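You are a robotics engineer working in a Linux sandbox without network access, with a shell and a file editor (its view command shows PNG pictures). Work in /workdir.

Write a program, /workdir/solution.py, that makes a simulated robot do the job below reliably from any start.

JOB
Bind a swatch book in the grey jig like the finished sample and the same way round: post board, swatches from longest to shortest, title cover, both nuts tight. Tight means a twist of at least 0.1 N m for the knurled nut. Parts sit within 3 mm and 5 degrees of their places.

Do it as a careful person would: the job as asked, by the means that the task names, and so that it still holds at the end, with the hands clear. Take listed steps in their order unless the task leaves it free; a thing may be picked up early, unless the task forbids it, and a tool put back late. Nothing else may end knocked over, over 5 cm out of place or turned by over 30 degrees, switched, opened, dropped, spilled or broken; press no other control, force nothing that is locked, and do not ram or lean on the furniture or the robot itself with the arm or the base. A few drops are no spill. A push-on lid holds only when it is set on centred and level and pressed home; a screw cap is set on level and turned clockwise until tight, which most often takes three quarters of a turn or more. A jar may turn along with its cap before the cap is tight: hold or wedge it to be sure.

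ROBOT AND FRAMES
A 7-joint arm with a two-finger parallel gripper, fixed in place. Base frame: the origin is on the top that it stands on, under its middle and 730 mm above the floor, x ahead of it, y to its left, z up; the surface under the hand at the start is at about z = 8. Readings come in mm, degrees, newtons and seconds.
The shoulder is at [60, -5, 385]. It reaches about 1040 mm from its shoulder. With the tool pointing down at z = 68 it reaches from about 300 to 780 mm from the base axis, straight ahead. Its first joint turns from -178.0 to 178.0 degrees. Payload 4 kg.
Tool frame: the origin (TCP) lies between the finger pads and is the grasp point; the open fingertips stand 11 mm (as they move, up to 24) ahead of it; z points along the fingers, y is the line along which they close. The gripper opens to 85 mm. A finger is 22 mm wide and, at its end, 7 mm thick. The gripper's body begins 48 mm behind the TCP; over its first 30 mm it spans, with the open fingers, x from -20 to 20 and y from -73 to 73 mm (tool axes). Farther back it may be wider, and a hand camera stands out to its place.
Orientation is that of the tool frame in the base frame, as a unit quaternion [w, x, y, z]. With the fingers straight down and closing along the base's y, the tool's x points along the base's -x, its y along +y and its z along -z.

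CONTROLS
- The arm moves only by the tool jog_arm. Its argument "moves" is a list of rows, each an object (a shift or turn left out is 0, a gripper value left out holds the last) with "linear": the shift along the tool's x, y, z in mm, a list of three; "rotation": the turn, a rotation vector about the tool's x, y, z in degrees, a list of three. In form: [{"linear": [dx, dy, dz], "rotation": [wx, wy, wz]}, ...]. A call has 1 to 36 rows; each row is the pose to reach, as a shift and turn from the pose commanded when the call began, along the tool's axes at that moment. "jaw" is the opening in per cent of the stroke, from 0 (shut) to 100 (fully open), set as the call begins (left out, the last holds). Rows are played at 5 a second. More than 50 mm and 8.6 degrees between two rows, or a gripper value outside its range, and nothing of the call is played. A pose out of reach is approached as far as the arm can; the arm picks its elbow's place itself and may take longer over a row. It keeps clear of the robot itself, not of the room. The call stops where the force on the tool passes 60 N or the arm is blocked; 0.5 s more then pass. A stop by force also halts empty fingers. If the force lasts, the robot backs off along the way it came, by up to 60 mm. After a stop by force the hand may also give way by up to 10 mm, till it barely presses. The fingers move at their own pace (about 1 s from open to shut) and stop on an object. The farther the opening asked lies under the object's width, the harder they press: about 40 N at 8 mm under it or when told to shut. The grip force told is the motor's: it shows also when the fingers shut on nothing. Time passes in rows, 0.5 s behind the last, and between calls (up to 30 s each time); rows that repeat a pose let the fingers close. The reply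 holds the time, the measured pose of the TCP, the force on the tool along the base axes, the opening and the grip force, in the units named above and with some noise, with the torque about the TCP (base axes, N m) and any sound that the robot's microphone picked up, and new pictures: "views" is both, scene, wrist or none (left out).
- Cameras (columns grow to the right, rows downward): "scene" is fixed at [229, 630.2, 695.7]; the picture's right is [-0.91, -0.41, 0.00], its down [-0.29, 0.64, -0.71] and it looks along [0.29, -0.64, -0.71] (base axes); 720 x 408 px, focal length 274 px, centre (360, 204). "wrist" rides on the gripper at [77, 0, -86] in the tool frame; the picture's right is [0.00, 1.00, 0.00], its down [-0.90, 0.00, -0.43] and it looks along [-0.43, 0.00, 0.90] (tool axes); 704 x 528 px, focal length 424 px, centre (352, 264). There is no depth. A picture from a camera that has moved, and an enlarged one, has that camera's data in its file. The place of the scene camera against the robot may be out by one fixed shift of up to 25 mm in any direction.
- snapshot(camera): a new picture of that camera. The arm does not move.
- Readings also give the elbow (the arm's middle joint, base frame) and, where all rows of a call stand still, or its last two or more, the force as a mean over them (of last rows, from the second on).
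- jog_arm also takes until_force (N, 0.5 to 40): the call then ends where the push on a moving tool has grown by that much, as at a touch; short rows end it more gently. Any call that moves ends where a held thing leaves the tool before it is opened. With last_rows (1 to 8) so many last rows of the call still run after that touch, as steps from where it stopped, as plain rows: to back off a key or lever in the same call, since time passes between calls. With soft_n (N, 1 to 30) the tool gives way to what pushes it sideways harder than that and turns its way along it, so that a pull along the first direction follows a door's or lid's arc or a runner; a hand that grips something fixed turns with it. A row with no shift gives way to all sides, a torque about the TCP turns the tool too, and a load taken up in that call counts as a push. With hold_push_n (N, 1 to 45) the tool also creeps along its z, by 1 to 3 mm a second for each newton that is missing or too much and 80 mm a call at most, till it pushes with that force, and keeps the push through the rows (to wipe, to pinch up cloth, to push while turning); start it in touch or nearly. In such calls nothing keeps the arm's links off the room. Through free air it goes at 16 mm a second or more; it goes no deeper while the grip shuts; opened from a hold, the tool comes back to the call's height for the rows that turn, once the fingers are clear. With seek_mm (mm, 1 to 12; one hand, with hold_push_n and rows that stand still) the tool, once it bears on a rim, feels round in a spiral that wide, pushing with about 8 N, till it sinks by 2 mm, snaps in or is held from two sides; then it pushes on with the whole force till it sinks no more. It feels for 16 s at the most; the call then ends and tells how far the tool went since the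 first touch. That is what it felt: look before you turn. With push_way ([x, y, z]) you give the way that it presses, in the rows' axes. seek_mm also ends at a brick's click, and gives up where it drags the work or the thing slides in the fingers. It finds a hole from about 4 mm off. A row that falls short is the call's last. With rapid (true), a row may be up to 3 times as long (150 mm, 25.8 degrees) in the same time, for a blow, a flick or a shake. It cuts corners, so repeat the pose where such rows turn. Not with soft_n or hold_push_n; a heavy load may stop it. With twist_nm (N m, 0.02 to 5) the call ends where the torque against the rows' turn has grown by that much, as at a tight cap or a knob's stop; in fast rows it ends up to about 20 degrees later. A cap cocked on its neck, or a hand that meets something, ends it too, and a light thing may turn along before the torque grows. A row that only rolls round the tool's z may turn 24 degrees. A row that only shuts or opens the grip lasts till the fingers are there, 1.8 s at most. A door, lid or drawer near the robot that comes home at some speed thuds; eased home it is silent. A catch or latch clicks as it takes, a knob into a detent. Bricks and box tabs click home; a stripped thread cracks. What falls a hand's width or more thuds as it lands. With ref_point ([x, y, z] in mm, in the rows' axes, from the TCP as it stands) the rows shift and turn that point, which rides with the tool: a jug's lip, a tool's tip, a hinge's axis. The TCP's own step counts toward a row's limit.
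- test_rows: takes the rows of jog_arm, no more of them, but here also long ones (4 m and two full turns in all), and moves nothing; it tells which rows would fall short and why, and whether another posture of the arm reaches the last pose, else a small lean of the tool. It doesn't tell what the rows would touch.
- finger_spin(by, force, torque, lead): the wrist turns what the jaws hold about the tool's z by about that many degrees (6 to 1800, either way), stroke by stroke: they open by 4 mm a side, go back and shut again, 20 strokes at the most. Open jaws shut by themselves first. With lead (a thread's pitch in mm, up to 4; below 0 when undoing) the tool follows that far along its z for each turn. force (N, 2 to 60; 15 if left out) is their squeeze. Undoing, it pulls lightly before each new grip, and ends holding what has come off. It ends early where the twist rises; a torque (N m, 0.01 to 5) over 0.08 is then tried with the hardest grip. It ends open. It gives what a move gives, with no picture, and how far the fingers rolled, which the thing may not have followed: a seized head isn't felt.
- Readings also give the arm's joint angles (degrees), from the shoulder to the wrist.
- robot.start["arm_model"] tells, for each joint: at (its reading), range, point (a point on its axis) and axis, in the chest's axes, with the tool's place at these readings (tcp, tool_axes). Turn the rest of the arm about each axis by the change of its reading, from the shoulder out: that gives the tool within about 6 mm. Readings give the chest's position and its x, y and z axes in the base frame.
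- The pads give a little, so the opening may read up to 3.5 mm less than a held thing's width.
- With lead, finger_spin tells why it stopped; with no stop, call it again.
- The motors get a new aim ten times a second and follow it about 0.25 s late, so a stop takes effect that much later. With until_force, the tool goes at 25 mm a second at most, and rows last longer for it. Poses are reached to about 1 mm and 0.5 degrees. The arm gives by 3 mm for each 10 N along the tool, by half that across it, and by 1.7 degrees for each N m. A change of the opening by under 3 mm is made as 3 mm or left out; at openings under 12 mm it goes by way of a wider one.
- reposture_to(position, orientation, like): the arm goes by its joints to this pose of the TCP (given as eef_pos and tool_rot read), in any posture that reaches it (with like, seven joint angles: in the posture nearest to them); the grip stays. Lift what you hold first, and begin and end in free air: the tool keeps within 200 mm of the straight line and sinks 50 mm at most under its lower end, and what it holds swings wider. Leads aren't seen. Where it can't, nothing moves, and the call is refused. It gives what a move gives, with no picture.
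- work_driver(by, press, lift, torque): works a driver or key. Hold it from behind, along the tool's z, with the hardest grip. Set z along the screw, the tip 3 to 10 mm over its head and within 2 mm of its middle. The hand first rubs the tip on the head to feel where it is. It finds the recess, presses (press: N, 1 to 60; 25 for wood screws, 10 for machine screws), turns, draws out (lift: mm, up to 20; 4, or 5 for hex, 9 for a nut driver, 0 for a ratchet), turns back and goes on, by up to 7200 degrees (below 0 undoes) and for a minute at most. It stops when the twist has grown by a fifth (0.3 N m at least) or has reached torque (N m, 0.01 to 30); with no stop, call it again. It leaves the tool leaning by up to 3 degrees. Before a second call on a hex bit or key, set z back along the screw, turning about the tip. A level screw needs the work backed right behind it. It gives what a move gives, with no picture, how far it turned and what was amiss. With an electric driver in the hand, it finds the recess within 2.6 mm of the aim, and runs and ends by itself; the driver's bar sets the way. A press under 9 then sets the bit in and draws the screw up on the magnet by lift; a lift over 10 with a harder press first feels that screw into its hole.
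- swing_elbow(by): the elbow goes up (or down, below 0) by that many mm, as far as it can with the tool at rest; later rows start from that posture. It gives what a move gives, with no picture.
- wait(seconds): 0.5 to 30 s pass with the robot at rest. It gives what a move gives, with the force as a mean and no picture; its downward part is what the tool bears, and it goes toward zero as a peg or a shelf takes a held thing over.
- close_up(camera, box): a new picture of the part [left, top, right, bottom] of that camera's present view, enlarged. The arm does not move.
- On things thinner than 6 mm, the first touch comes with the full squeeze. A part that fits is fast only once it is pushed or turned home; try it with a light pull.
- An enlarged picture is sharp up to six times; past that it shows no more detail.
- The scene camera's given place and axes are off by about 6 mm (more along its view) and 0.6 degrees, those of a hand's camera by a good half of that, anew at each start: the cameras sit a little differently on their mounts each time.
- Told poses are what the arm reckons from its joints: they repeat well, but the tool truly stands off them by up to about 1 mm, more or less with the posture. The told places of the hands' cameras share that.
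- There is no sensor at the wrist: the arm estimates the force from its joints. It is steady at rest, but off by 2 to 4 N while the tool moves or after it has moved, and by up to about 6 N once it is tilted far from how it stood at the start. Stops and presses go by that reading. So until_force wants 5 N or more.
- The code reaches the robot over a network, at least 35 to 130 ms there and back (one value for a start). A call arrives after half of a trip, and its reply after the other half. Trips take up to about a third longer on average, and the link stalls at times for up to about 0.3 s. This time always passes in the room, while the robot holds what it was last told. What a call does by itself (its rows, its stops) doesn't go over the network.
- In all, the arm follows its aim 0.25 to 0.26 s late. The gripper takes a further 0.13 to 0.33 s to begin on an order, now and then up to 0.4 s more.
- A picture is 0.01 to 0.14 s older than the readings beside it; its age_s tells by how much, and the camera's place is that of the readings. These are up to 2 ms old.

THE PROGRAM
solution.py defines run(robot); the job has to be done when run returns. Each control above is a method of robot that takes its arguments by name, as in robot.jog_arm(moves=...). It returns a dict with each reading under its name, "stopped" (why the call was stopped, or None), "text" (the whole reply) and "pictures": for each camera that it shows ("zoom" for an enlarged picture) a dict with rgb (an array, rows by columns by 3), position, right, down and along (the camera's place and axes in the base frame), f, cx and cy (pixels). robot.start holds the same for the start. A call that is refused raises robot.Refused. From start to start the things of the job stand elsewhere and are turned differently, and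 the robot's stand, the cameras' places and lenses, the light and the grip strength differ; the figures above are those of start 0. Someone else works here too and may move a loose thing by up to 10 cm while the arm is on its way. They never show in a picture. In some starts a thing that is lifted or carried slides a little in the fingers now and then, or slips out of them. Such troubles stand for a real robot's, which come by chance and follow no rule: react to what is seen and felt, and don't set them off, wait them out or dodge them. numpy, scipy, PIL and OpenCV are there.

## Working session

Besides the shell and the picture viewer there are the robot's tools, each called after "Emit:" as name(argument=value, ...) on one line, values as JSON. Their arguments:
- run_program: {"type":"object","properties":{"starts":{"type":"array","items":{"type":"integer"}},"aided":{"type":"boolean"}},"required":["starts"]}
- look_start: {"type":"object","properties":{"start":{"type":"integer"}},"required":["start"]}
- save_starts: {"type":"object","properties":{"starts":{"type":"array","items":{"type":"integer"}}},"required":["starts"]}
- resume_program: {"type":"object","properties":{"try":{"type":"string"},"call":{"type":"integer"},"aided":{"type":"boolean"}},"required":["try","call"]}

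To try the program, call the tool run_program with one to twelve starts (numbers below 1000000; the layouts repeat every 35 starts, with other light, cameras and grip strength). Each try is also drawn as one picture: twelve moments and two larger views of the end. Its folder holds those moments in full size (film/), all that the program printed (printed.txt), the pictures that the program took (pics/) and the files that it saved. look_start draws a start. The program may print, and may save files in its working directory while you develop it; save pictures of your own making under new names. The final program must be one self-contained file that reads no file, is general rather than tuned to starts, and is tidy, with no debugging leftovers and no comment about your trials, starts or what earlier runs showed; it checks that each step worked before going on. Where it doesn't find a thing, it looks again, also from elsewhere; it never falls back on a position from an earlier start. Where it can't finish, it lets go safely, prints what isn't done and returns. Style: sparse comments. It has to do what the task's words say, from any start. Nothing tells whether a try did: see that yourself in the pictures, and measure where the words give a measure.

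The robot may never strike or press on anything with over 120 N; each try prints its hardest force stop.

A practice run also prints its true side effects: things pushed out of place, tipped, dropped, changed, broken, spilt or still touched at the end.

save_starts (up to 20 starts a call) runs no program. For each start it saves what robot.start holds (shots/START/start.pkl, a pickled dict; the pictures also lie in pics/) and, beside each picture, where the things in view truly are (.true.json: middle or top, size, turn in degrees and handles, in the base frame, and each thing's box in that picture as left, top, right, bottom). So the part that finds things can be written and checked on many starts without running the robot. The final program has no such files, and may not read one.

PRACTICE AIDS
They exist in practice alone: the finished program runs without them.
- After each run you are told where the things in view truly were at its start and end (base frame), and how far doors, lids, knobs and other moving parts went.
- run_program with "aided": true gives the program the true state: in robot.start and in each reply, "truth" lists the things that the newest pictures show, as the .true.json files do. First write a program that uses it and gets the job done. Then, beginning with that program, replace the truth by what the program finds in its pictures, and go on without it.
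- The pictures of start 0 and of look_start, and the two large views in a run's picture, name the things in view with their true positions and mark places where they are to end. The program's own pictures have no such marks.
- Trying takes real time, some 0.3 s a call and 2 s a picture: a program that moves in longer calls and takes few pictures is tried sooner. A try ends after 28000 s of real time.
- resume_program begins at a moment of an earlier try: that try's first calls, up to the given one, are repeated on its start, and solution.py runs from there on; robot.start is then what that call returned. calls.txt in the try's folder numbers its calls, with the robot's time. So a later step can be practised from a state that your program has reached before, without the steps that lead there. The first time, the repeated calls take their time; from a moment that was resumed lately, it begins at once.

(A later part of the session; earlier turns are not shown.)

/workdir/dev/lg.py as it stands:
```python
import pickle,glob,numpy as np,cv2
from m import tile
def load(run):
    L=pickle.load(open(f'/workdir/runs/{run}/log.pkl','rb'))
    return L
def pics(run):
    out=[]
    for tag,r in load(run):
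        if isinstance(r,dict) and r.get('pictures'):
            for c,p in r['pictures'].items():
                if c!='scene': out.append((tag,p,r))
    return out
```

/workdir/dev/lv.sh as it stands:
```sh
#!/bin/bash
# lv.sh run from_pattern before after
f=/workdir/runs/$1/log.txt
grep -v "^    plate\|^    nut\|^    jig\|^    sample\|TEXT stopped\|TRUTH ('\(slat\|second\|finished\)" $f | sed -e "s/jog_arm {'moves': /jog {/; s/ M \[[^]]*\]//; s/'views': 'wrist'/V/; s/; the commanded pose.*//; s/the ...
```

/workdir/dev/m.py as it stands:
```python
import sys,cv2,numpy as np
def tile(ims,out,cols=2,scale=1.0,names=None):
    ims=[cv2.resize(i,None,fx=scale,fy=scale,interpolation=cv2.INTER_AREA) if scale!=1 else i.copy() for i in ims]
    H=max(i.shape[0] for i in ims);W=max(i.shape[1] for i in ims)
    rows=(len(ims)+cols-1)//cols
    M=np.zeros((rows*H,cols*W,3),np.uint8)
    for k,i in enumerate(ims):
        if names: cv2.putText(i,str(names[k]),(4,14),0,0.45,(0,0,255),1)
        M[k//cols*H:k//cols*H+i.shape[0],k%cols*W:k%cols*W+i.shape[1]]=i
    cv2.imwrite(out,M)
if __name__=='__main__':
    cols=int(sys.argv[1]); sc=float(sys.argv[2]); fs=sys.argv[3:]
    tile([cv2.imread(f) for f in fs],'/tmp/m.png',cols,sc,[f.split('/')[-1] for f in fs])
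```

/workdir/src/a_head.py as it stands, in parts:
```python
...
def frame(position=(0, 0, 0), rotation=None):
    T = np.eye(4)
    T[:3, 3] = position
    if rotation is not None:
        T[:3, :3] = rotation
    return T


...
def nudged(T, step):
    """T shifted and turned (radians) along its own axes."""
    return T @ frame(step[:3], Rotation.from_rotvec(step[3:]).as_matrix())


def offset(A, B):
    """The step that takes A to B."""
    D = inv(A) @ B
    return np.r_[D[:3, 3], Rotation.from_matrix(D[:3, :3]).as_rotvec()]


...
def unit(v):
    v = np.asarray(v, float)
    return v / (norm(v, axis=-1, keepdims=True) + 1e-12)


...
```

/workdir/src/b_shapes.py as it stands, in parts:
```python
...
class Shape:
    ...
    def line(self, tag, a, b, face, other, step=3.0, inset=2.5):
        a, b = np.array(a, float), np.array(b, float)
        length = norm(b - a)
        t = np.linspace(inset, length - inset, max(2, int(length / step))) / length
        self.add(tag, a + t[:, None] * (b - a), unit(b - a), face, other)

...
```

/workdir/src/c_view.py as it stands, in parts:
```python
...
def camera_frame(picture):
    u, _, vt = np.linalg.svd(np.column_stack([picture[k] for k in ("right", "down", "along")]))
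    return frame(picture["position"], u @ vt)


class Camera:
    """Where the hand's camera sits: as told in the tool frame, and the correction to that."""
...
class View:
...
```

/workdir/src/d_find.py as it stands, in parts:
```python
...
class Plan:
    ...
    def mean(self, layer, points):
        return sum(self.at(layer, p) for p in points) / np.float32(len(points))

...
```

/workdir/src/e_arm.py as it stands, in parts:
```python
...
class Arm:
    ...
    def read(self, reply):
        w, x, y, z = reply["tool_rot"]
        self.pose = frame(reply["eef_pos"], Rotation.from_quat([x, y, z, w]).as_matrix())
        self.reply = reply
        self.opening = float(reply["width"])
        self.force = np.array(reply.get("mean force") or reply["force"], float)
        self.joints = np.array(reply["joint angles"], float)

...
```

```bash
cd /workdir; dev/lv.sh 014_start1 "TROUBLE" 22 22 1 | cut -c1-170; echo; dev/lv.sh 014_start4 "TROUBLE" 10 22 1 | cut -c1-170
```

```text
171 jog {4, V} t 324.7 [571.6, 139.7, 66.8] F [1.1, -0.2, 1.9] w 54.0 24.1 q [1, 58, -24, 88, 32, 40, -40] 
      TRUTH ('title cover', (94.0, 54.0, 3.0)) ([571.0, 140.0, 50.0], 180.0, 0, [48.0, 51.0])
## held title cover [  0.39   0.45  18.8  179.87  -0.08   0.  ] 0.73
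## holes at [39.89 39.66]
172 jog {3, 'until_force': 6.0} t 326.0 [571.7, 140.0, 61.8] F [0.3, 0.2, 4.0] w 54.0 24.2 q [2, 58, -24, 88, 32, 40, -40] 
## left 0.4942919577979126
173 jog {4, 'jaw': 77.5} t 327.8 [571.7, 139.8, 60.7] F [1.3, 0.0, 2.1] w 66.0 0.1 q [2, 58, -24, 88, 32, 40, -40] 
174 jog {2} t 328.7 [571.8, 140.1, 75.9] F [1.3, -0.5, -1.0] w 66.0 0.0 q [1, 57, -24, 88, 31, 41, -39] 
175 jog {1} t 329.5 [571.4, 139.8, 99.1] F [1.9, 0.2, -0.3] w 66.0 0.0 q [1, 54, -25, 88, 30, 44, -38] 
176 jog {5, 'jaw': 100.0, V} t 331.1 [570.2, 138.5, 142.7] F [-0.1, -0.2, -0.2] w 85.2 0.1 q [1, 46, -24, 97, 34, 37, -44] 
      TRUTH ('paper swatch', (124.0, 54.0, 4.0)) ([556.0, 141.0, 31.0], 180.0, 0, [29.0, 33.0])
      TRUTH ('paper swatch', (104.0, 54.0, 4.0)) ([566.0, 141.0, 40.0], 180.0, 0, [38.0, 42.0])
      TRUTH ('title cover', (94.0, 54.0, 3.0)) ([571.0, 140.0, 44.0], 180.0, 0, [42.0, 45.0])
## seated title cover [ 0.9   0.35 -0.45 -0.19  0.27 -0.23] 0.72
## nut grip [ 650.24 -107.81   26.3   180.      0.     -9.84] 0.0
177 jog {10, 'jaw': 77.5, V} t 333.9 [649.6, -108.5, 135.9] F [0.5, -0.1, 0.0] w 66.0 0.1 q [-24, 58, -27, 70, 28, 58, -17] 
## nut grip [ 650.62 -107.97   26.27  180.      0.     -9.85] 0.0
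178 jog {1, 'jaw': 42.3} t 335.4 [650.6, -108.5, 136.0] F [0.6, -0.4, 1.1] w 36.0 0.1 q [-23, 58, -27, 70, 27, 58, -17] 
179 jog {6, V} t 337.2 [650.7, -107.9, 51.7] F [0.4, 1.0, 1.0] w 36.0 0.0 q [-22, 66, -24, 71, 29, 50, -18] 
## close nut [ 650.7  -107.88    0.     -0.      0.     -0.  ] 0.85
180 jog {3, 'jaw': 35.2} t 338.5 [650.2, -108.1, 41.8] F [1.6, -0.2, 0.5] w 30.0 0.1 q [-22, 66, -24, 71, 29, 49, -18] 
181 jog {7, 'until_force': 6.0} t 340.2 [651.3, -108.1, 34.4] F [0.6, -0.7, 1.3] w 30.0 0.1 q [-22, 67, -23, 70, 29, 48, -18] stopped in row 6: force
## TROUBLE (0,) something is in the way beside the nut
182 jog {4, 'jaw': 49.3} t 342.4 [651.0, -104.2, 34.2] F [2.0, 2.6, 2.0] w 41.6 0.0 q [-21, 67, -23, 71, 29, 48, -18] 
183 jog {2} t 343.4 [649.4, -105.2, 47.9] F [-0.8, 2.5, -2.2] w 41.6 0.0 q [-22, 66, -24, 71, 29, 49, -18] 
184 jog {3} t 344.7 [650.3, -107.9, 136.5] F [0.9, 0.0, 0.8] w 42.0 0.1 q [-22, 58, -25, 70, 26, 58, -16] 
185 jog {9, 'jaw': 70.4, V} t 347.1 [601.3, 124.2, 116.0] F [1.8, 1.2, 0.2] w 60.0 0.0 q [-2, 58, -28, 75, 26, 58, -30] 
      TRUTH ('knurled nut', (20.0, 19.0, 11.0)) ([749.0, -120.0, 6.0], 66.0, 0, [0.0, 11.0])
## posts [-0.15  0.27 -0.98 -0.09  0.58 -0.2 ] 0.9 0.0 0
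## nut height [ 0.14 -1.16  5.61  0.27 -0.13 -0.  ] 0.15
186 jog {1} t 348.1 [601.3, 124.2, 136.0] F [1.2, 1.1, 0.5] w 60.0 0.1 q [-2, 56, -28, 75, 25, 60, -30] 
## nut grip [ 650.7  -107.88   26.38  180.      0.    -39.84] 0.3
187 jog {9, 'jaw': 77.5, V} t 350.5 [650.7, -107.8, 135.8] F [0.6, 0.9, -0.1] w 66.0 0.1 q [-19, 57, -18, 70, 18, 57, -41] 
## nut grip [ 748.97 -120.54   26.67  180.      0.     -9.49] 3.4
188 jog {8, 'jaw': 77.5, V} t 353.0 [749.0, -120.3, 136.7] F [0.2, -0.4, 0.5] w 66.0 0.0 q [-16, 72, -23, 34, 23, 77, -7] 
## nut grip [ 749.21 -120.64   26.67  180.      0.     -9.49] 3.4
189 jog {1, 'jaw': 42.3} t 354.5 [749.0, -120.2, 136.8] F [0.2, -0.4, 0.4] w 36.0 0.1 q [-16, 72, -23, 34, 23, 77, -7] 
190 jog {6, V} t 356.8 [752.1, -127.4, 61.8] F [0.0, -7.7, 13.0] w 39.6 4.2 q [-16, 78, -24, 34, 25, 70, -8] 
## TROUBLE (0,) the arm fell short
191 jog {4, 'jaw': 60.6} t 359.5 [752.7, -120.5, 61.3] F [2.3, 4.3, 0.3] w 52.8 0.1 q [-16, 78, -24, 34, 25, 70, -7] 
192 jog {2} t 360.5 [748.9, -121.6, 68.3] F [1.0, 0.0, 1.5] w 52.8 0.5 q [-16, 77, -24, 36, 25, 70, -8] 
193 jog {4, 'jaw': 76.1} t 362.3 [749.0, -120.7, 67.8] F [0.8, -0.2, 1.1] w 64.4 0.2 q [-16, 77, -24, 36, 25, 70, -8] 
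194 jog {2} t 363.2 [749.3, -120.0, 82.5] F [0.5, 0.0, -0.4] w 64.4 0.1 q [-16, 76, -24, 36, 24, 71, -8] 
195 jog {2} t 364.2 [749.5, -120.5, 133.6] F [0.4, -0.8, -1.3] w 64.4 0.1 q [-16, 72, -24, 34, 23, 76, -7] 
196 jog {11, 'jaw': 70.4, V} t 367.0 [601.3, 124.5, 115.7] F [0.7, -1.3, 0.0] w 60.4 0.0 q [-1, 58, -25, 75, 24, 57, -29] 

## hover title cover [328.39 190.57   8.03  -0.2   -0.09   1.54] 0.92
158 jog {6, 'jaw': 77.5, V} t 294.3 [328.2, 190.7, 51.0] F [-0.2, -2.6, 1.9] w 66.0 0.0 q [35, 47, -1, 129, 13, 5, -47] 
## close title cover [328.43 190.45   7.94  -0.06  -0.07   1.49] 0.93
159 jog {1} t 295.1 [328.7, 190.7, 40.6] F [-1.1, -0.4, -0.2] w 66.0 0.2 q [35, 48, 0, 129, 13, 3, -47] 
160 jog {6, 'until_force': 6.0} t 296.9 [328.7, 190.8, 24.3] F [-1.6, -2.0, -0.1] w 66.0 0.0 q [36, 51, 0, 128, 13, 0, -47] 
161 jog {1} t 297.6 [328.1, 190.3, 26.8] F [-1.0, -1.5, -0.4] w 66.0 0.0 q [36, 51, 0, 129, 13, 1, -47] 
162 jog {5, 'jaw': 56.9} t 300.0 [328.8, 190.5, 26.7] F [-1.0, -1.0, 1.5] w 54.0 19.0 q [35, 51, 0, 128, 13, 1, -47] 
163 jog {6} t 301.8 [328.1, 190.2, 103.2] F [-1.6, -2.9, -0.6] w 54.0 18.6 q [31, 38, -5, 129, 12, 14, -45] 
164 jog {12, V} t 303.7 [487.3, 186.0, 102.8] F [-0.8, -0.4, -0.6] w 47.3 0.1 q [17, 46, -10, 102, 14, 33, -36] stopped in row 7: the held thing left the tool
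      TRUTH ('title cover', (94.0, 54.0, 3.0)) ([456.0, 194.0, 11.0], -176.0, 20, [0.0, 21.0])
## TROUBLE ('title cover',) the arm stopped: stopped in row 7: the held thing left the tool
165 jog {4, 'jaw': 69.6} t 305.7 [487.2, 186.1, 102.9] F [-0.9, -0.9, 0.1] w 59.3 0.1 q [17, 46, -10, 102, 14, 33, -36] 
166 jog {2} t 306.7 [487.0, 186.2, 117.9] F [0.9, -2.5, -0.6] w 59.3 0.1 q [16, 45, -11, 102, 14, 35, -35] 
167 jog {1} t 307.6 [487.4, 186.4, 135.2] F [-3.3, -2.4, -0.7] w 59.3 0.0 q [16, 43, -11, 102, 13, 37, -35] 
168 jog {6, 'jaw': 100.0, V} t 309.4 [466.9, 186.0, 230.7] F [-1.9, -3.2, 0.3] w 85.2 0.1 q [26, 24, -5, 115, 19, 29, -45] 
## grip title cover [ -1.39   0.    19.29 180.    -4.     0.  ] 0.8
169 jog {7, 'jaw': 77.5, V} t 312.1 [443.8, 241.5, 144.0] F [-2.2, -3.2, 1.7] w 66.5 0.0 q [44, 45, 0, 96, 23, 51, -55] 
## hover title cover [456.66 193.07   8.9  -19.92   0.08   3.91] 0.85
170 jog {6, 'jaw': 77.5, V} t 313.9 [452.5, 207.3, 49.3] F [-2.6, -1.1, 1.8] w 66.5 0.1 q [43, 55, 4, 100, 26, 37, -58] 
## close title cover [456.57 193.53   9.28 -19.79  -0.03   3.98] 0.84
171 jog {1} t 314.8 [453.2, 204.1, 40.3] F [-0.8, -1.0, 2.3] w 66.5 0.0 q [43, 56, 4, 100, 26, 35, -58] 
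172 jog {6, 'until_force': 6.0} t 316.8 [454.1, 200.9, 29.6] F [-1.3, -0.6, 3.4] w 66.0 0.0 q [42, 58, 4, 100, 28, 34, -59] stopped in row 6: force
## TROUBLE ('title cover',) something is in the way beside the title cover
173 jog {4, 'jaw': 91.5} t 318.6 [454.2, 200.9, 28.7] F [-1.8, -1.6, 2.4] w 78.0 0.1 q [42, 58, 4, 100, 28, 34, -59] 
174 jog {2} t 319.6 [454.1, 201.0, 44.2] F [-1.8, -2.4, -1.2] w 78.5 0.0 q [42, 56, 3, 100, 27, 36, -58] 
175 jog {4} t 320.9 [454.0, 200.5, 134.5] F [-1.3, -3.8, 2.1] w 78.0 0.0 q [40, 45, 1, 101, 25, 46, -54] 
## grip title cover [-11.51   0.    19.59 180.   -16.     0.  ] 2.3
176 jog {5, 'jaw': 77.5, V} t 322.5 [407.2, 237.3, 140.1] F [-1.4, -1.6, 0.3] w 66.5 0.1 q [59, 42, 10, 112, 33, 35, -74] 
## hover title cover [456.6  193.25   9.51 -19.79  -0.07   3.99] 0.88
177 jog {6, 'jaw': 77.5, V} t 324.4 [437.7, 206.1, 49.4] F [-1.3, -0.9, 1.1] w 66.5 0.1 q [58, 54, 16, 113, 38, 20, -78] 
## close title cover [456.46 193.24   9.16 -19.68  -0.18   4.08] 0.83
178 jog {1} t 325.2 [440.7, 202.7, 40.0] F [-3.0, -1.7, 1.9] w 66.0 0.0 q [59, 56, 18, 113, 38, 17, -79] 
179 jog {6, 'until_force': 6.0} t 327.0 [443.5, 200.4, 31.2] F [-2.3, -2.2, 1.0] w 66.0 0.0 q [59, 57, 19, 113, 38, 15, -79] stopped in row 6: force
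```

```bash
cd /workdir; dev/lv.sh 014_start10 "TROUBLE" 32 12 1 | cut -c1-170; echo; dev/lv.sh 014_start5 "TROUBLE" 10 3 1 | cut -c1-170
```

```text
      TRUTH ('paper swatch', (134.0, 54.0, 4.0)) ([551.0, 140.0, 29.0], -180.0, 1, [25.0, 33.0])
      TRUTH ('paper swatch', (124.0, 54.0, 4.0)) ([556.0, 141.0, 33.0], 180.0, 1, [30.0, 37.0])
      TRUTH ('paper swatch', (114.0, 54.0, 4.0)) ([561.0, 141.0, 38.0], 180.0, 1, [34.0, 42.0])
      TRUTH ('paper swatch', (104.0, 54.0, 4.0)) ([565.0, 141.0, 43.0], 180.0, 1, [39.0, 46.0])
      TRUTH ('title cover', (94.0, 54.0, 3.0)) ([570.0, 141.0, 46.0], -180.0, 1, [44.0, 49.0])
      TRUTH ('knurled nut', (20.0, 19.0, 11.0)) ([601.0, 126.0, 60.0], -71.0, 1, [54.0, 66.0])
## held nut [   2.31   -0.32   24.59 -179.99    0.83   -0.  ] 0.92
## nut at 47.081845140121274 True
191 jog {4, V} t 348.0 [604.9, 125.6, 81.5] F [-3.4, -1.7, -0.7] w 19.2 16.8 q [3, 58, -18, 81, 22, 46, -28] 
      TRUTH ('post board', (174.0, 54.0, 46.0)) ([532.0, 140.0, 35.0], -180.0, 1, [10.0, 60.0])
      TRUTH ('paper swatch', (164.0, 54.0, 4.0)) ([537.0, 140.0, 17.0], -180.0, 1, [13.0, 21.0])
      TRUTH ('paper swatch', (154.0, 54.0, 4.0)) ([542.0, 140.0, 21.0], -180.0, 1, [17.0, 26.0])
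      TRUTH ('paper swatch', (144.0, 54.0, 4.0)) ([547.0, 140.0, 26.0], -180.0, 1, [22.0, 30.0])
      TRUTH ('paper swatch', (134.0, 54.0, 4.0)) ([552.0, 140.0, 31.0], 180.0, 1, [27.0, 35.0])
      TRUTH ('paper swatch', (124.0, 54.0, 4.0)) ([557.0, 141.0, 35.0], 180.0, 1, [31.0, 39.0])
      TRUTH ('paper swatch', (114.0, 54.0, 4.0)) ([562.0, 141.0, 40.0], 180.0, 1, [36.0, 44.0])
      TRUTH ('paper swatch', (104.0, 54.0, 4.0)) ([567.0, 141.0, 44.0], 180.0, 1, [41.0, 48.0])
      TRUTH ('title cover', (94.0, 54.0, 3.0)) ([572.0, 141.0, 48.0], -180.0, 1, [46.0, 51.0])
      TRUTH ('knurled nut', (20.0, 19.0, 11.0)) ([602.0, 126.0, 62.0], -71.0, 1, [56.0, 68.0])
      TRUTH ('knurled nut', (20.0, 19.0, 11.0)) ([435.0, 85.0, 6.0], 93.0, 0, [0.0, 11.0])
## held nut [   2.41   -0.32   24.58 -179.98    1.1     0.  ] 0.91
192 jog {6, V} t 349.9 [578.9, 154.1, 116.2] F [7.6, -0.8, 3.9] w 18.8 16.7 q [6, 52, -18, 87, 21, 44, -33] 
      TRUTH ('post board', (174.0, 54.0, 46.0)) ([523.0, 155.0, 55.0], -169.0, 15, [8.0, 101.0])
      TRUTH ('paper swatch', (164.0, 54.0, 4.0)) ([532.0, 156.0, 38.0], -168.0, 15, [13.0, 63.0])
      TRUTH ('paper swatch', (154.0, 54.0, 4.0)) ([536.0, 157.0, 44.0], -169.0, 15, [20.0, 68.0])
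      TRUTH ('paper swatch', (144.0, 54.0, 4.0)) ([539.0, 158.0, 49.0], -169.0, 15, [27.0, 72.0])
      TRUTH ('paper swatch', (134.0, 54.0, 4.0)) ([543.0, 159.0, 55.0], -169.0, 15, [34.0, 76.0])
      TRUTH ('paper swatch', (124.0, 54.0, 4.0)) ([546.0, 161.0, 61.0], -169.0, 15, [41.0, 80.0])
      TRUTH ('paper swatch', (114.0, 54.0, 4.0)) ([550.0, 162.0, 66.0], -169.0, 15, [48.0, 85.0])
      TRUTH ('paper swatch', (104.0, 54.0, 4.0)) ([553.0, 162.0, 72.0], -169.0, 15, [55.0, 89.0])
      TRUTH ('title cover', (94.0, 54.0, 3.0)) ([557.0, 163.0, 77.0], -169.0, 15, [62.0, 92.0])
      TRUTH ('knurled nut', (20.0, 19.0, 11.0)) ([586.0, 154.0, 98.0], -72.0, 15, [90.0, 107.0])
## TROUBLE (0,) the arm fell short
193 jog {14} t 351.0 [547.7, 168.0, 110.6] F [-1.4, -0.8, -0.2] w 12.5 0.1 q [5, 52, -23, 91, 26, 43, -18] stopped in row 4: the held thing left the tool
194 jog {4, 'jaw': 28.8} t 352.7 [547.9, 168.0, 110.7] F [-1.2, -0.4, -0.1] w 24.8 0.0 q [5, 52, -23, 91, 26, 43, -18] 
195 jog {2} t 353.7 [547.6, 167.6, 126.3] F [-1.2, -1.1, -0.7] w 24.8 0.0 q [5, 50, -24, 91, 25, 45, -18] 
196 jog {1} t 354.4 [548.4, 168.0, 135.6] F [-2.0, -0.1, -1.1] w 24.8 0.1 q [4, 49, -24, 90, 25, 46, -18] 
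## nut grip [434.51  85.47  26.32 180.     0.    63.65] 0.5
197 jog {10, 'jaw': 77.5, V} t 357.1 [434.2, 85.7, 136.5] F [-0.8, -1.1, 0.9] w 65.5 0.0 q [-10, 41, -32, 117, 39, 34, 13] 
      TRUTH ('post board', (174.0, 54.0, 46.0)) ([532.0, 163.0, 37.0], -163.0, 2, [12.0, 62.0])
      TRUTH ('paper swatch', (164.0, 54.0, 4.0)) ([537.0, 164.0, 19.0], -162.0, 2, [15.0, 23.0])
      TRUTH ('paper swatch', (154.0, 54.0, 4.0)) ([542.0, 165.0, 24.0], -162.0, 2, [20.0, 28.0])
      TRUTH ('paper swatch', (144.0, 54.0, 4.0)) ([546.0, 167.0, 28.0], -163.0, 2, [24.0, 32.0])
      TRUTH ('paper swatch', (134.0, 54.0, 4.0)) ([551.0, 169.0, 33.0], -163.0, 2, [29.0, 37.0])
      TRUTH ('paper swatch', (124.0, 54.0, 4.0)) ([556.0, 171.0, 37.0], -163.0, 2, [33.0, 41.0])

## posts [-0.81 -0.36 -1.16 -0.45  0.47 -0.08] 0.89 0.0 0
## nut height [ 0.02 -0.43  0.02  0.03  0.26  0.  ] 0.91
216 jog {1} t 592.3 [601.3, 125.3, 134.9] F [0.6, 1.0, -1.5] w 59.8 0.1 q [12, 53, 0, 76, -1, 56, -12] 
## nut grip [473.83 212.87  26.29 180.     0.    27.69] 0.0
217 jog {8, 'jaw': 77.5, V} t 594.5 [472.7, 212.6, 136.5] F [0.1, 0.1, -1.2] w 65.9 0.0 q [24, 42, -6, 102, 7, 37, -5] 
## nut grip [473.77 213.62  26.24 180.     0.    27.77] 0.0
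218 jog {1, 'jaw': 42.3} t 596.0 [473.7, 213.1, 136.3] F [0.1, 0.5, -1.0] w 36.0 0.1 q [24, 42, -6, 102, 7, 37, -5] 
219 jog {6, V} t 597.8 [473.1, 212.8, 52.4] F [-1.3, -0.5, -0.5] w 36.0 0.0 q [25, 52, -4, 103, 8, 26, -6] 
      TRUTH ('knurled nut', (20.0, 19.0, 11.0)) ([405.0, 260.0, 6.0], -92.0, 0, [0.0, 11.0])
## close nut [472.79 205.39   1.15  -3.24  -0.24  -2.18] 0.14
## TROUBLE (1,) the nut has moved
220 jog {4, 'jaw': 56.3} t 599.7 [473.1, 212.8, 52.4] F [-1.4, -0.4, -0.6] w 47.9 0.0 q [25, 52, -4, 103, 8, 26, -6] 
221 jog {2} t 600.6 [472.9, 212.4, 66.8] F [-0.9, 0.2, -2.2] w 47.9 0.1 q [24, 50, -4, 103, 8, 28, -6] 
222 jog {3} t 601.8 [472.2, 212.5, 135.2] F [-0.3, 0.7, -2.0] w 47.9 0.0 q [24, 42, -6, 102, 7, 36, -5] 
```

```bash
cd /workdir; dev/lv.sh 014_start10 "TROUBLE" 110 0 1 | grep -v "paper swatch\|title cover'" | cut -c1-170 | tail -52 | head -40; cat > dev/pv.py <<'E'
import sys,pickle,cv2,numpy as np
sys.path.insert(0,'/workdir/dev')
from m import tile
# pv.py cols scale run:call ...
cols,sc=int(sys.argv[1]),float(sys.argv[2]); ims=[];C={}
for a in sys.argv[3:]:
    run,n=a.split(':')
    if run not in C: C[run]=dict(pickle.load(open(f'/workdir/runs/{run}/pics.pkl','rb')))
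    for k in n.split(','): ims.append((f'{run}:{k}',cv2.imdecode(C[run][int(k)]['pictures']['wrist']['rgb'],1)[:,:,::-1].copy()))
tile([i for _,i in ims],'/tmp/m.png',cols,sc,[n for n,_ in ims])
E
python3 dev/pv.py 2 0.85 014_start1:177,179,188 014_start4:168
```

```text
## left 0.623769798378305
171 jog {4, 'jaw': 77.5} t 314.5 [571.5, 140.7, 60.8] F [-0.4, -0.3, -0.2] w 66.5 0.1 q [6, 57, -16, 88, 23, 38, -34] 
172 jog {2} t 315.4 [572.0, 141.2, 76.0] F [-0.6, -2.0, -0.5] w 66.5 0.0 q [6, 55, -17, 88, 22, 40, -33] 
173 jog {1} t 316.2 [571.6, 141.1, 100.1] F [0.1, -2.1, -1.0] w 66.5 0.0 q [5, 53, -18, 88, 21, 42, -32] 
174 jog {5, 'jaw': 100.0, V} t 317.7 [570.6, 141.4, 142.2] F [-1.2, -1.6, -0.5] w 85.2 0.0 q [7, 45, -15, 97, 24, 34, -36] 
## seated title cover [ 0.98  0.32 -0.37 -0.16 -0.13 -0.29] 0.75
## nut grip [494.55 204.51  26.33 180.     0.    75.85] 0.5
175 jog {14, 'jaw': 77.5, V} t 321.3 [494.8, 205.7, 135.9] F [-2.2, -1.0, 0.0] w 66.5 0.1 q [3, 50, -37, 98, 40, 47, 17] 
## nut grip [495.09 204.68  26.42 180.     0.    75.84] 0.5
176 jog {1, 'jaw': 42.3} t 323.1 [494.8, 205.7, 135.9] F [-2.2, -1.1, -0.2] w 36.5 0.1 q [3, 50, -37, 98, 40, 47, 17] 
177 jog {6, V} t 324.8 [494.8, 205.7, 52.1] F [-1.5, -2.0, -0.4] w 36.5 0.0 q [7, 58, -30, 99, 46, 37, 13] 
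## close nut [495.16 204.53   0.2   -0.     0.01  -0.  ] 0.93
178 jog {3, 'jaw': 35.2} t 326.1 [495.5, 205.6, 41.7] F [-1.4, 0.4, 0.8] w 30.5 0.2 q [7, 59, -29, 98, 46, 36, 12] 
179 jog {7, 'until_force': 6.0} t 328.1 [495.8, 205.7, 25.5] F [-1.1, -0.7, 0.9] w 30.5 0.1 q [8, 61, -28, 98, 47, 34, 11] 
180 jog {5, 'jaw': 16.3} t 330.1 [495.8, 205.7, 25.5] F [-1.2, -0.7, 1.0] w 19.2 16.9 q [8, 61, -28, 98, 47, 34, 11] 
181 jog {7} t 332.0 [495.5, 205.1, 109.8] F [-0.2, -2.0, -1.0] w 19.2 16.7 q [4, 52, -36, 98, 42, 44, 15] 
182 jog {14, V} t 335.4 [602.0, 126.3, 103.3] F [-0.4, -0.5, 1.0] w 19.2 16.6 q [3, 55, -18, 82, 20, 46, -28] 
      TRUTH ('knurled nut', (20.0, 19.0, 11.0)) ([600.0, 127.0, 83.0], -74.0, 0, [78.0, 89.0])
## held nut [   1.56   -0.28   25.38 -180.     -0.12   -0.  ] 0.92
## posts [ 0.68  0.1  -0.16  0.14  0.22 -0.16] 0.86 0.49 34
183 jog {5, V} t 337.1 [604.2, 125.9, 82.8] F [-1.8, -1.0, 0.7] w 19.2 17.2 q [3, 57, -18, 82, 22, 44, -29] 
      TRUTH ('knurled nut', (20.0, 19.0, 11.0)) ([603.0, 126.0, 63.0], -74.0, 0, [57.0, 68.0])
      TRUTH ('knurled nut', (20.0, 19.0, 11.0)) ([435.0, 85.0, 6.0], 93.0, 0, [0.0, 11.0])
## held nut [   1.35   -0.31   25.07 -179.99   -0.09   -0.  ] 0.91
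184 jog {2} t 338.1 [604.1, 125.9, 80.3] F [-0.8, -0.9, 1.4] w 19.2 17.2 q [3, 57, -18, 82, 22, 44, -29] 
185 jog {7, 'until_force': 6.0} t 340.0 [603.6, 125.1, 76.1] F [-3.1, -1.4, 0.5] w 19.2 16.7 q [3, 58, -18, 82, 22, 44, -29] stopped in row 7: force
186 jog {4, V} t 341.4 [603.6, 125.4, 76.1] F [-4.2, -2.9, 0.9] w 19.2 17.1 q [3, 58, -18, 82, 22, 44, -29] 
      TRUTH ('post board', (174.0, 54.0, 46.0)) ([530.0, 140.0, 31.0], -180.0, 0, [8.0, 54.0])
      TRUTH ('knurled nut', (20.0, 19.0, 11.0)) ([601.0, 125.0, 57.0], -71.0, 0, [51.0, 62.0])
## held nut [   1.85   -0.29   24.66 -179.99   -0.37   -0.  ] 0.9
## nut at 43.31991652267095 True
187 jog {4, V} t 342.8 [604.3, 125.7, 82.0] F [-3.3, -0.9, -1.6] w 19.2 16.8 q [3, 57, -18, 82, 22, 44, -29] 
      TRUTH ('post board', (174.0, 54.0, 46.0)) ([532.0, 141.0, 34.0], -180.0, 2, [8.0, 61.0])
      TRUTH ('knurled nut', (20.0, 19.0, 11.0)) ([602.0, 126.0, 62.0], -71.0, 2, [57.0, 68.0])
      TRUTH ('knurled nut', (20.0, 19.0, 11.0)) ([435.0, 85.0, 6.0], 93.0, 0, [0.0, 11.0])
## held nut [   2.27   -0.33   24.68 -179.99    0.5    -0.  ] 0.91
188 jog {2} t 343.9 [604.4, 125.9, 81.2] F [-3.8, -1.6, 0.6] w 19.2 17.4 q [3, 58, -18, 81, 22, 45, -29] 
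189 jog {7, 'until_force': 6.0} t 345.2 [603.6, 125.8, 79.7] F [-4.9, -2.5, 2.4] w 19.2 16.6 q [3, 58, -18, 81, 22, 45, -29] stopped in row 4: force
190 jog {4, V} t 346.6 [603.6, 125.7, 79.6] F [-4.9, -2.7, 2.3] w 19.2 16.9 q [3, 58, -18, 81, 22, 45, -29] 
      TRUTH ('post board', (174.0, 54.0, 46.0)) ([531.0, 140.0, 33.0], -180.0, 1, [8.0, 58.0])
```

View /tmp/m.png

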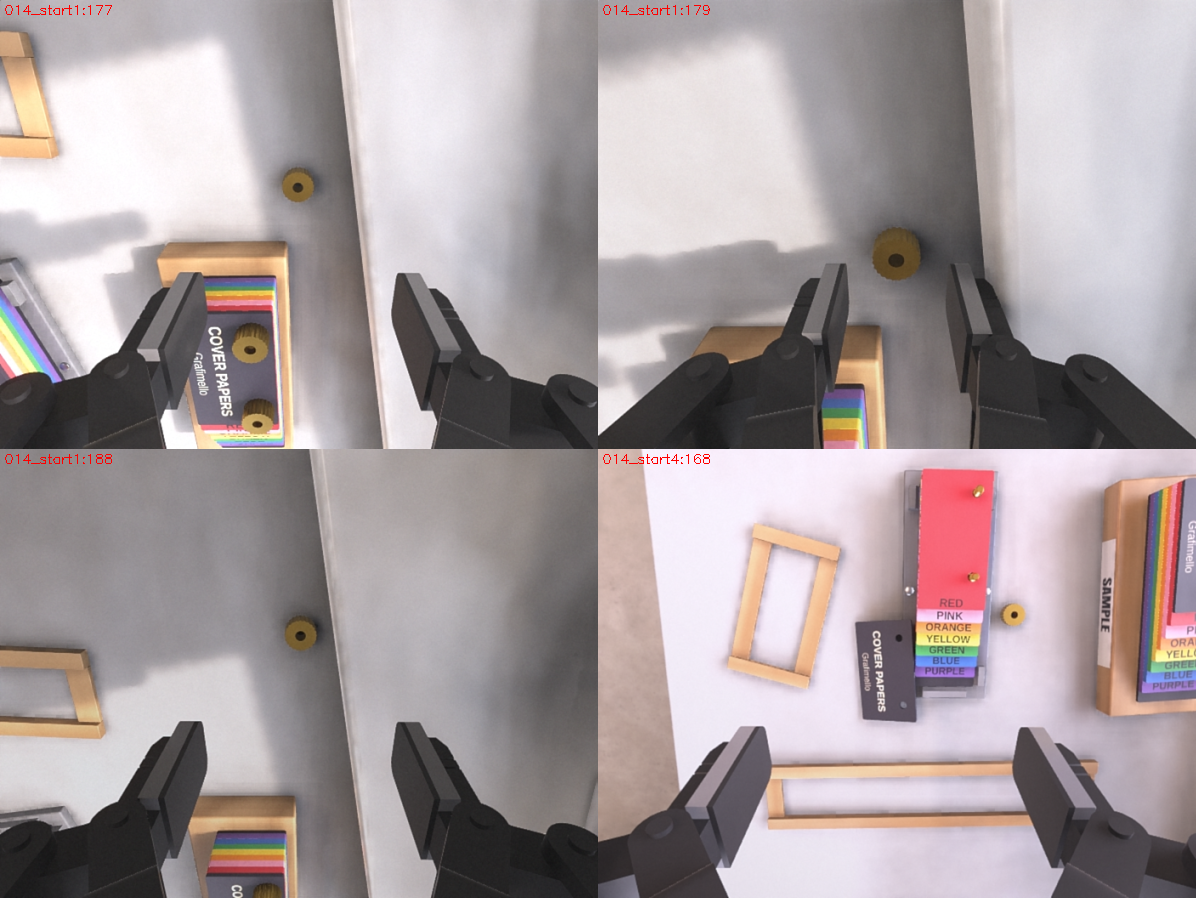

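```bash
cd /workdir; dev/lv.sh 014_start9 "TROUBLE" 6 9 1 | cut -c1-150; dev/lv.sh 014_start12 "TROUBLE" 3 9 1 | cut -c1-150; for d in runs/014_* runs/012_*; do grep "^## hover" $d/log.txt | awk '{print $3}' | uniq -d | tr '\n' ' '; done; echo; grep -h "^## held" runs/014_*/log.txt | grep -v "nut\|board" | sed 's/\[/ /; s/\]/ /' | awk '{q=$NF; if (q<0.55) print}' | head; python3 - <<'E'
import pickle,cv2,sys
sys.path.insert(0,'/workdir/dev')
from m import tile
ims=[cv2.imread(f'/workdir/shots/{s}/pics/000_scene.png') for s in (1,7,6,8)]
tile(ims,'/tmp/m.png',2,0.95,[1,7,6,8])
E
```

```text
67 jog {1} t 149.7 [287.0, 328.8, 26.3] F [0.4, -1.3, -0.4] w 66.5 0.1 q [55, 52, 0, 116, 2, 12, -67] 
68 jog {5, 'jaw': 56.9} t 151.8 [287.1, 329.0, 26.4] F [-0.1, -1.2, -0.1] w 54.0 20.0 q [55, 52, 0, 116, 2, 12, -67] 
69 jog {6} t 153.6 [286.5, 328.6, 102.7] F [0.2, -0.6, -0.8] w 54.0 19.3 q [55, 41, 0, 116, 1, 23, -66] 
70 jog {14, V} t 156.9 [515.3, 184.7, 102.9] F [-0.6, -0.6, 0.1] w 49.5 0.0 q [16, 48, -9, 97, 11, 36, -31] stopped in row 14: the held thing left the
      TRUTH ('paper swatch', (144.0, 54.0, 4.0)) ([504.0, 198.0, 14.0], -165.0, 14, [0.0, 28.0])
      TRUTH ('knurled nut', (20.0, 19.0, 11.0)) ([425.0, 199.0, 6.0], -64.0, 0, [0.0, 11.0])
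## TROUBLE ('green swatch',) the arm stopped: stopped in row 14: the held thing left the tool
71 jog {4, 'jaw': 72.2} t 158.3 [515.3, 184.7, 102.9] F [-0.4, -0.7, 0.2] w 61.2 0.1 q [16, 48, -9, 97, 11, 36, -31] 
72 jog {2} t 159.2 [515.5, 184.7, 118.0] F [0.6, -0.4, -0.7] w 61.2 0.0 q [16, 46, -9, 97, 11, 38, -31] 
73 jog {1} t 160.0 [515.2, 184.4, 135.1] F [1.2, -1.1, -1.1] w 61.2 0.0 q [16, 45, -10, 96, 11, 40, -31] 
74 jog {6, 'jaw': 100.0, V} t 161.7 [495.3, 184.7, 229.6] F [0.5, -0.8, -0.6] w 85.2 0.1 q [25, 27, -3, 111, 16, 30, -41] 
      TRUTH ('knurled nut', (20.0, 19.0, 11.0)) ([383.0, 219.0, 6.0], -19.0, 0, [0.0, 11.0])
## grip green swatch [-32.39   0.    19.29 180.    -4.     0.  ] 1.0
75 jog {7, 'jaw': 77.5, V} t 164.5 [491.3, 228.3, 152.5] F [-0.4, -1.1, -1.0] w 66.5 0.1 q [33, 45, -5, 92, 20, 50, -34] 
## hover green swatch [528.51 204.68  10.19 -13.08   4.37  15.17] 0.96
76 jog {6, 'jaw': 77.5, V} t 166.4 [496.8, 206.1, 54.8] F [-0.2, -0.3, -1.5] w 66.5 0.1 q [32, 55, -1, 95, 23, 36, -36] 
221 jog {7, 'until_force': 6.0} t 588.5 [436.9, 75.1, 26.5] F [-0.5, 1.2, 1.4] w 29.6 0.1 q [8, 52, -5, 118, 20, 11, 22] 
222 jog {5, 'jaw': 16.3} t 590.6 [436.8, 75.5, 26.5] F [-1.1, 1.0, 1.9] w 19.9 25.0 q [8, 52, -5, 118, 20, 11, 22] 
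223 jog {7} t 592.0 [436.8, 75.5, 74.5] F [-0.6, 0.1, -0.9] w 13.2 0.0 q [5, 45, -8, 119, 19, 18, 23] stopped in row 5: the held thing left the tool
## TROUBLE (1,) the arm stopped: stopped in row 5: the held thing left the tool
224 jog {4, 'jaw': 29.6} t 593.8 [436.9, 75.2, 74.6] F [-0.5, 0.2, -1.2] w 25.2 0.0 q [5, 45, -8, 118, 19, 18, 23] 
225 jog {2} t 594.8 [436.7, 75.2, 89.6] F [0.7, 1.0, -1.5] w 25.2 0.1 q [4, 43, -9, 118, 19, 20, 23] 
226 jog {2} t 595.7 [436.9, 75.1, 135.8] F [-0.5, 0.7, -1.0] w 25.2 0.1 q [2, 37, -13, 118, 17, 28, 25] 
227 jog {11, 'jaw': 100.0, V} t 598.5 [417.1, 75.2, 230.1] F [-0.3, -0.2, -1.5] w 85.3 0.1 q [20, 15, 6, 131, 5, 20, -19] 
      TRUTH ('knurled nut', (20.0, 19.0, 11.0)) ([435.0, 75.0, 6.0], -144.0, 0, [0.0, 11.0])
## nut grip [436.64  76.6   26.22 180.     0.    52.29] 0.4
228 jog {11, 'jaw': 77.5, V} t 601.6 [436.8, 76.5, 136.3] F [-1.6, 0.5, -0.3] w 66.4 0.1 q [2, 37, -13, 117, 16, 28, 25] 
## nut grip [436.45  76.53  26.3  180.     0.    52.29] 0.4
229 jog {1, 'jaw': 42.3} t 603.2 [436.8, 76.5, 136.3] F [-1.4, 0.2, -0.5] w 36.3 0.0 q [2, 37, -13, 117, 16, 28, 25] 
title green green pink yellow pink 
## held pink swatch   -11.95   -0.21   19.14 -179.96   -6.95   -0.01  0.41
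## held yellow swatch   -19.72   -0.06   20.35 -179.9     1.16   -0.31  0.54
```

View /tmp/m.png

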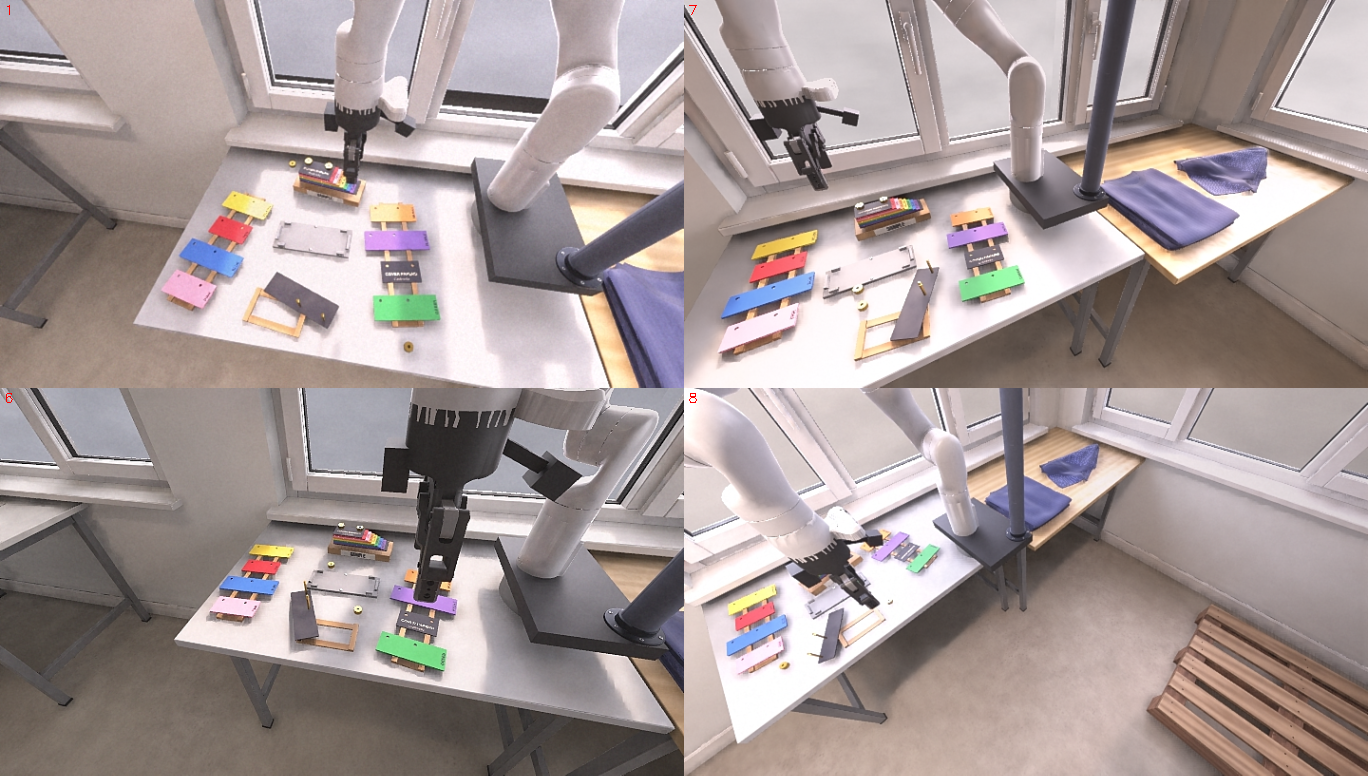

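```bash
cd /workdir; python3 -c "import cv2;print(cv2.__version__, hasattr(cv2,'createLineSegmentDetector'))"; cat >> dev/lib.py <<'E'
import re
def load_run(run):
    P=dict(pickle.load(open(f'/workdir/runs/{run}/pics.pkl','rb')))
    log=open(f'/workdir/runs/{run}/log.txt').read()
    def dec(n):
        p=dict(P[n]['pictures']['wrist']); p['rgb']=cv2.imdecode(p['rgb'],1); return p
    def tool(n):
        w,x,y,z=P[n]['tool_rot']; return frame(P[n]['eef_pos'],Rotation.from_quat([x,y,z,w]).as_matrix())
    ns=sorted(P)[:6]; M=[inv(tool(n))@camera_frame(P[n]['pictures']['wrist']) for n in ns]
    cam=Camera(nudged(M[0],np.median([offset(M[0],T) for T in M],0)))
    m=re.search(r'## cal \[(.*?)\]',log); c=np.array(m.group(1).split(),float)
    cam.correction=frame(c[:3],Rotation.from_euler('xyz',c[3:],degrees=True).as_matrix()); cam.calibrated=True
    view=lambda n: View(dec(n),P[n]['width'],cam)
    m=re.search(r'## jig \[(.*?)\] sample \[(.*?)\]',log)
    pose=lambda s:(lambda c: frame(c[:3],Rotation.from_euler('xyz',c[3:],degrees=True).as_matrix()))(np.array(s.split(),float))
    return P,view,pose(m.group(1)),pose(m.group(2)),log
E
cat > /tmp/w.py <<'E'
import sys; sys.path.insert(0,'/workdir/dev')
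from lib import *
P,view,jig,sample,log=load_run('014_start1')
ims=[]
for n in sorted(P)[:6]:
    v=view(n); g=np.clip(v.signal[...,0],0,255).astype(np.uint8)
    L=cv2.createLineSegmentDetector().detect(g)[0].reshape(-1,4)
    im=v.rgb[:,:,::-1].astype(np.uint8).copy()
    for l in L:
        if norm(l[:2]-l[2:])>70: cv2.line(im,tuple(l[:2].astype(int)),tuple(l[2:].astype(int)),(0,0,255),1)
    ims.append(im)
tile(ims,'/tmp/m.png',3,0.66,sorted(P)[:6])
E
python3 /tmp/w.py
```

```text
4.12.0 True
```

View /tmp/m.png

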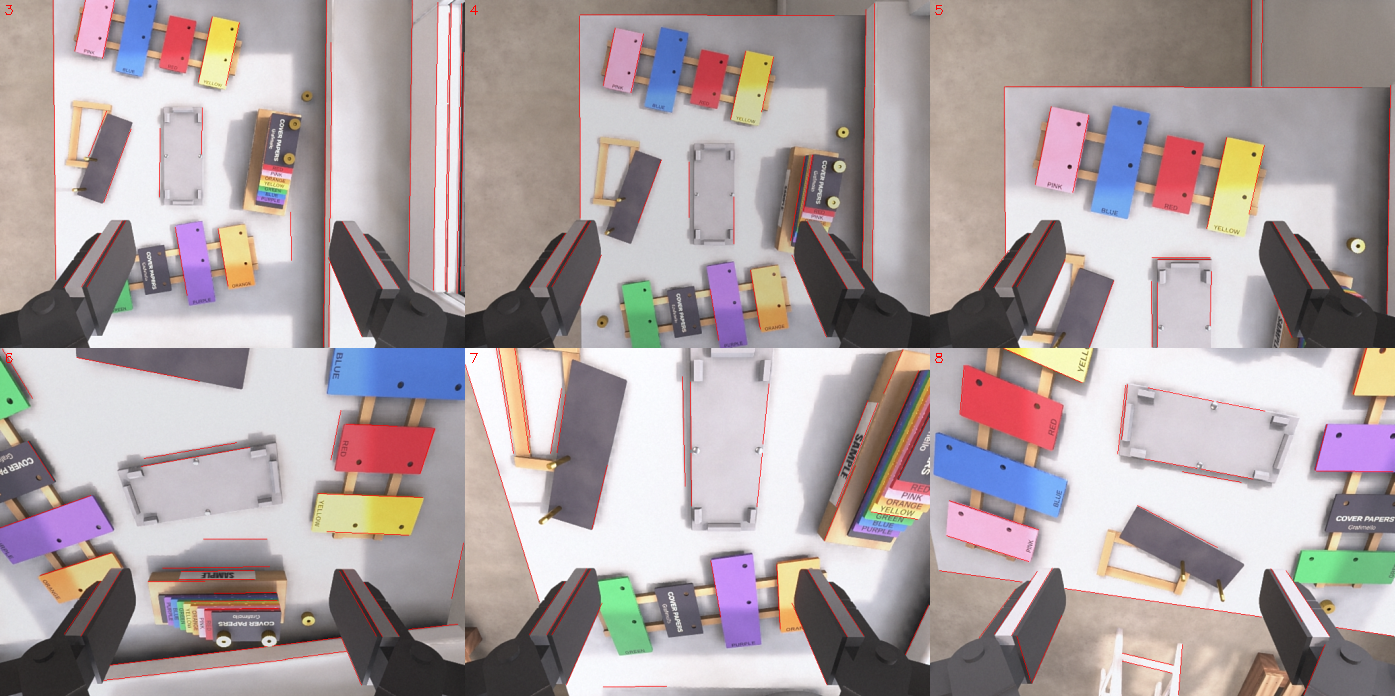

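```bash
cd /workdir; cat > /tmp/w.py <<'E'
import sys; sys.path.insert(0,'/workdir/dev')
from lib import *
def lines(view):
    g=np.clip(view.signal[...,0],0,255).astype(np.uint8)
    L=cv2.createLineSegmentDetector().detect(g)[0].reshape(-1,2,2)
    L=L[(norm(L[:,0]-L[:,1],axis=1)>60)&(view.sample(view.room,L.mean(1))>2)]
    rays=np.concatenate([(L-view.centre)/view.focal,np.ones((len(L),2,1))],2)@view.pose[:3,:3].T
    return rays[(rays[...,2]<-0.3).all(1)]
for run in sorted(glob.glob('/workdir/runs/01[24]_*')):
    run=run.split('/')[-1]
    P,view,jig,sample,log=load_run(run)
    V=[view(n) for n in sorted(P)[:6]]; R=[lines(v) for v in V]
    who=np.concatenate([[k]*len(r) for k,r in enumerate(R)]); rays=np.vstack(R); eyes=np.array([v.eye for v in V])[who]
    out=[]
    for z in np.arange(-4,90,2.):
        ends=(eyes[:,None]+rays*((z-eyes[:,2])[:,None]/rays[...,2])[...,None])[...,:2]-jig[:2,3]
        n=unit(ends[:,1]-ends[:,0])[:,::-1]*(1,-1); d=(n*ends[:,0]).sum(1); n*=np.sign(d)[:,None]; d=abs(d)
        length=norm(ends[:,1]-ends[:,0],axis=1)
        off=abs(np.einsum('ik,jek->ije',n,ends)-d[:,None,None]).max(2)
        for i in np.where((length>150)&(d>200)&(d<450))[0]:
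            ok=off[i]<3
            out.append((len(set(who[ok])),round(float((length*ok*(1-(off[i]/3)**2)).sum())),z,round(d[i]),round(np.degrees(np.arctan2(n[i,1],n[i,0])))))
    out.sort(key=lambda o:-o[1])
    print(run,jig[:2,3].round(),[o for o in out if abs(o[4]+90)<10][:5])
E
python3 /tmp/w.py | sed 's/np.float64//g'
```

```text
012_start0 [530.  40.] [(3, 1206, (22.0), 280, -90), (3, 1206, (22.0), 280, -90), (3, 1198, (22.0), 280, -90), (3, 1197, (22.0), 281, -90), (3, 1196, (22.0), 280, -90)]
012_start14 [ 530. -160.] [(2, 946, (24.0), 281, -90), (2, 943, (24.0), 280, -90), (2, 917, (22.0), 282, -90), (2, 905, (22.0), 283, -90), (2, 817, (26.0), 279, -90)]
012_start16 [480. 140.] [(5, 2131, (22.0), 281, -90), (5, 2119, (22.0), 281, -90), (5, 2116, (22.0), 281, -90), (5, 2102, (22.0), 281, -90), (5, 2096, (22.0), 282, -90)]
012_start3 [530. 139.] [(5, 1974, (24.0), 280, -90), (5, 1964, (22.0), 281, -90), (5, 1960, (22.0), 281, -90), (5, 1952, (24.0), 280, -90), (5, 1949, (24.0), 280, -90)]
014_start1 [530. 140.] [(4, 1850, (22.0), 281, -90), (4, 1849, (22.0), 281, -90), (4, 1841, (22.0), 281, -90), (4, 1823, (22.0), 281, -90), (4, 1759, (24.0), 280, -90)]
014_start10 [530. 140.] [(4, 1832, (24.0), 280, -90), (4, 1831, (22.0), 281, -90), (4, 1823, (24.0), 280, -90), (4, 1781, (24.0), 280, -90), (4, 1776, (22.0), 281, -90)]
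014_start11 [531. 140.] [(5, 1937, (22.0), 281, -90), (5, 1931, (22.0), 281, -90), (5, 1930, (22.0), 281, -90), (5, 1929, (24.0), 280, -90), (5, 1922, (24.0), 280, -90)]
014_start12 [531. 140.] [(5, 1997, (22.0), 281, -90), (5, 1994, (22.0), 281, -90), (5, 1984, (20.0), 282, -90), (5, 1964, (22.0), 281, -90), (5, 1957, (20.0), 282, -90)]
014_start13 [531. 139.] [(4, 1835, (22.0), 281, -90), (4, 1832, (22.0), 281, -90), (4, 1808, (22.0), 282, -90), (4, 1791, (22.0), 282, -90), (4, 1756, (24.0), 280, -90)]
014_start2 [530. 140.] [(3, 1576, (22.0), 281, -90), (3, 1564, (24.0), 280, -90), (3, 1560, (22.0), 281, -90), (3, 1538, (24.0), 280, -90), (3, 1492, (22.0), 282, -90)]
014_start4 [530. 139.] [(5, 1974, (24.0), 280, -90), (5, 1961, (24.0), 280, -90), (5, 1955, (24.0), 280, -90), (5, 1953, (22.0), 281, -90), (5, 1949, (24.0), 280, -90)]
014_start5 [531. 139.] [(5, 2062, (22.0), 281, -90), (5, 2058, (22.0), 281, -90), (5, 2058, (22.0), 281, -90), (5, 2027, (24.0), 280, -90), (5, 2026, (24.0), 280, -90)]
014_start6 [529.  40.] [(4, 1572, (22.0), 281, -90), (4, 1569, (22.0), 281, -90), (4, 1561, (22.0), 281, -90), (4, 1535, (24.0), 280, -90), (4, 1528, (24.0), 280, -90)]
014_start7 [530.  90.] [(5, 1777, (22.0), 281, -90), (5, 1764, (22.0), 281, -90), (5, 1763, (22.0), 281, -90), (5, 1758, (24.0), 279, -90), (5, 1755, (22.0), 281, -90)]
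014_start8 [ 530. -160.] [(4, 1463, (22.0), 281, -90), (4, 1457, (24.0), 280, -90), (4, 1455, (24.0), 280, -90), (4, 1453, (24.0), 280, -90), (4, 1452, (22.0), 282, -90)]
014_start9 [531. 140.] [(5, 2285, (22.0), 280, -90), (5, 2281, (22.0), 281, -90), (5, 2277, (22.0), 280, -90), (5, 2264, (22.0), 280, -90), (5, 2259, (24.0), 280, -90)]
```

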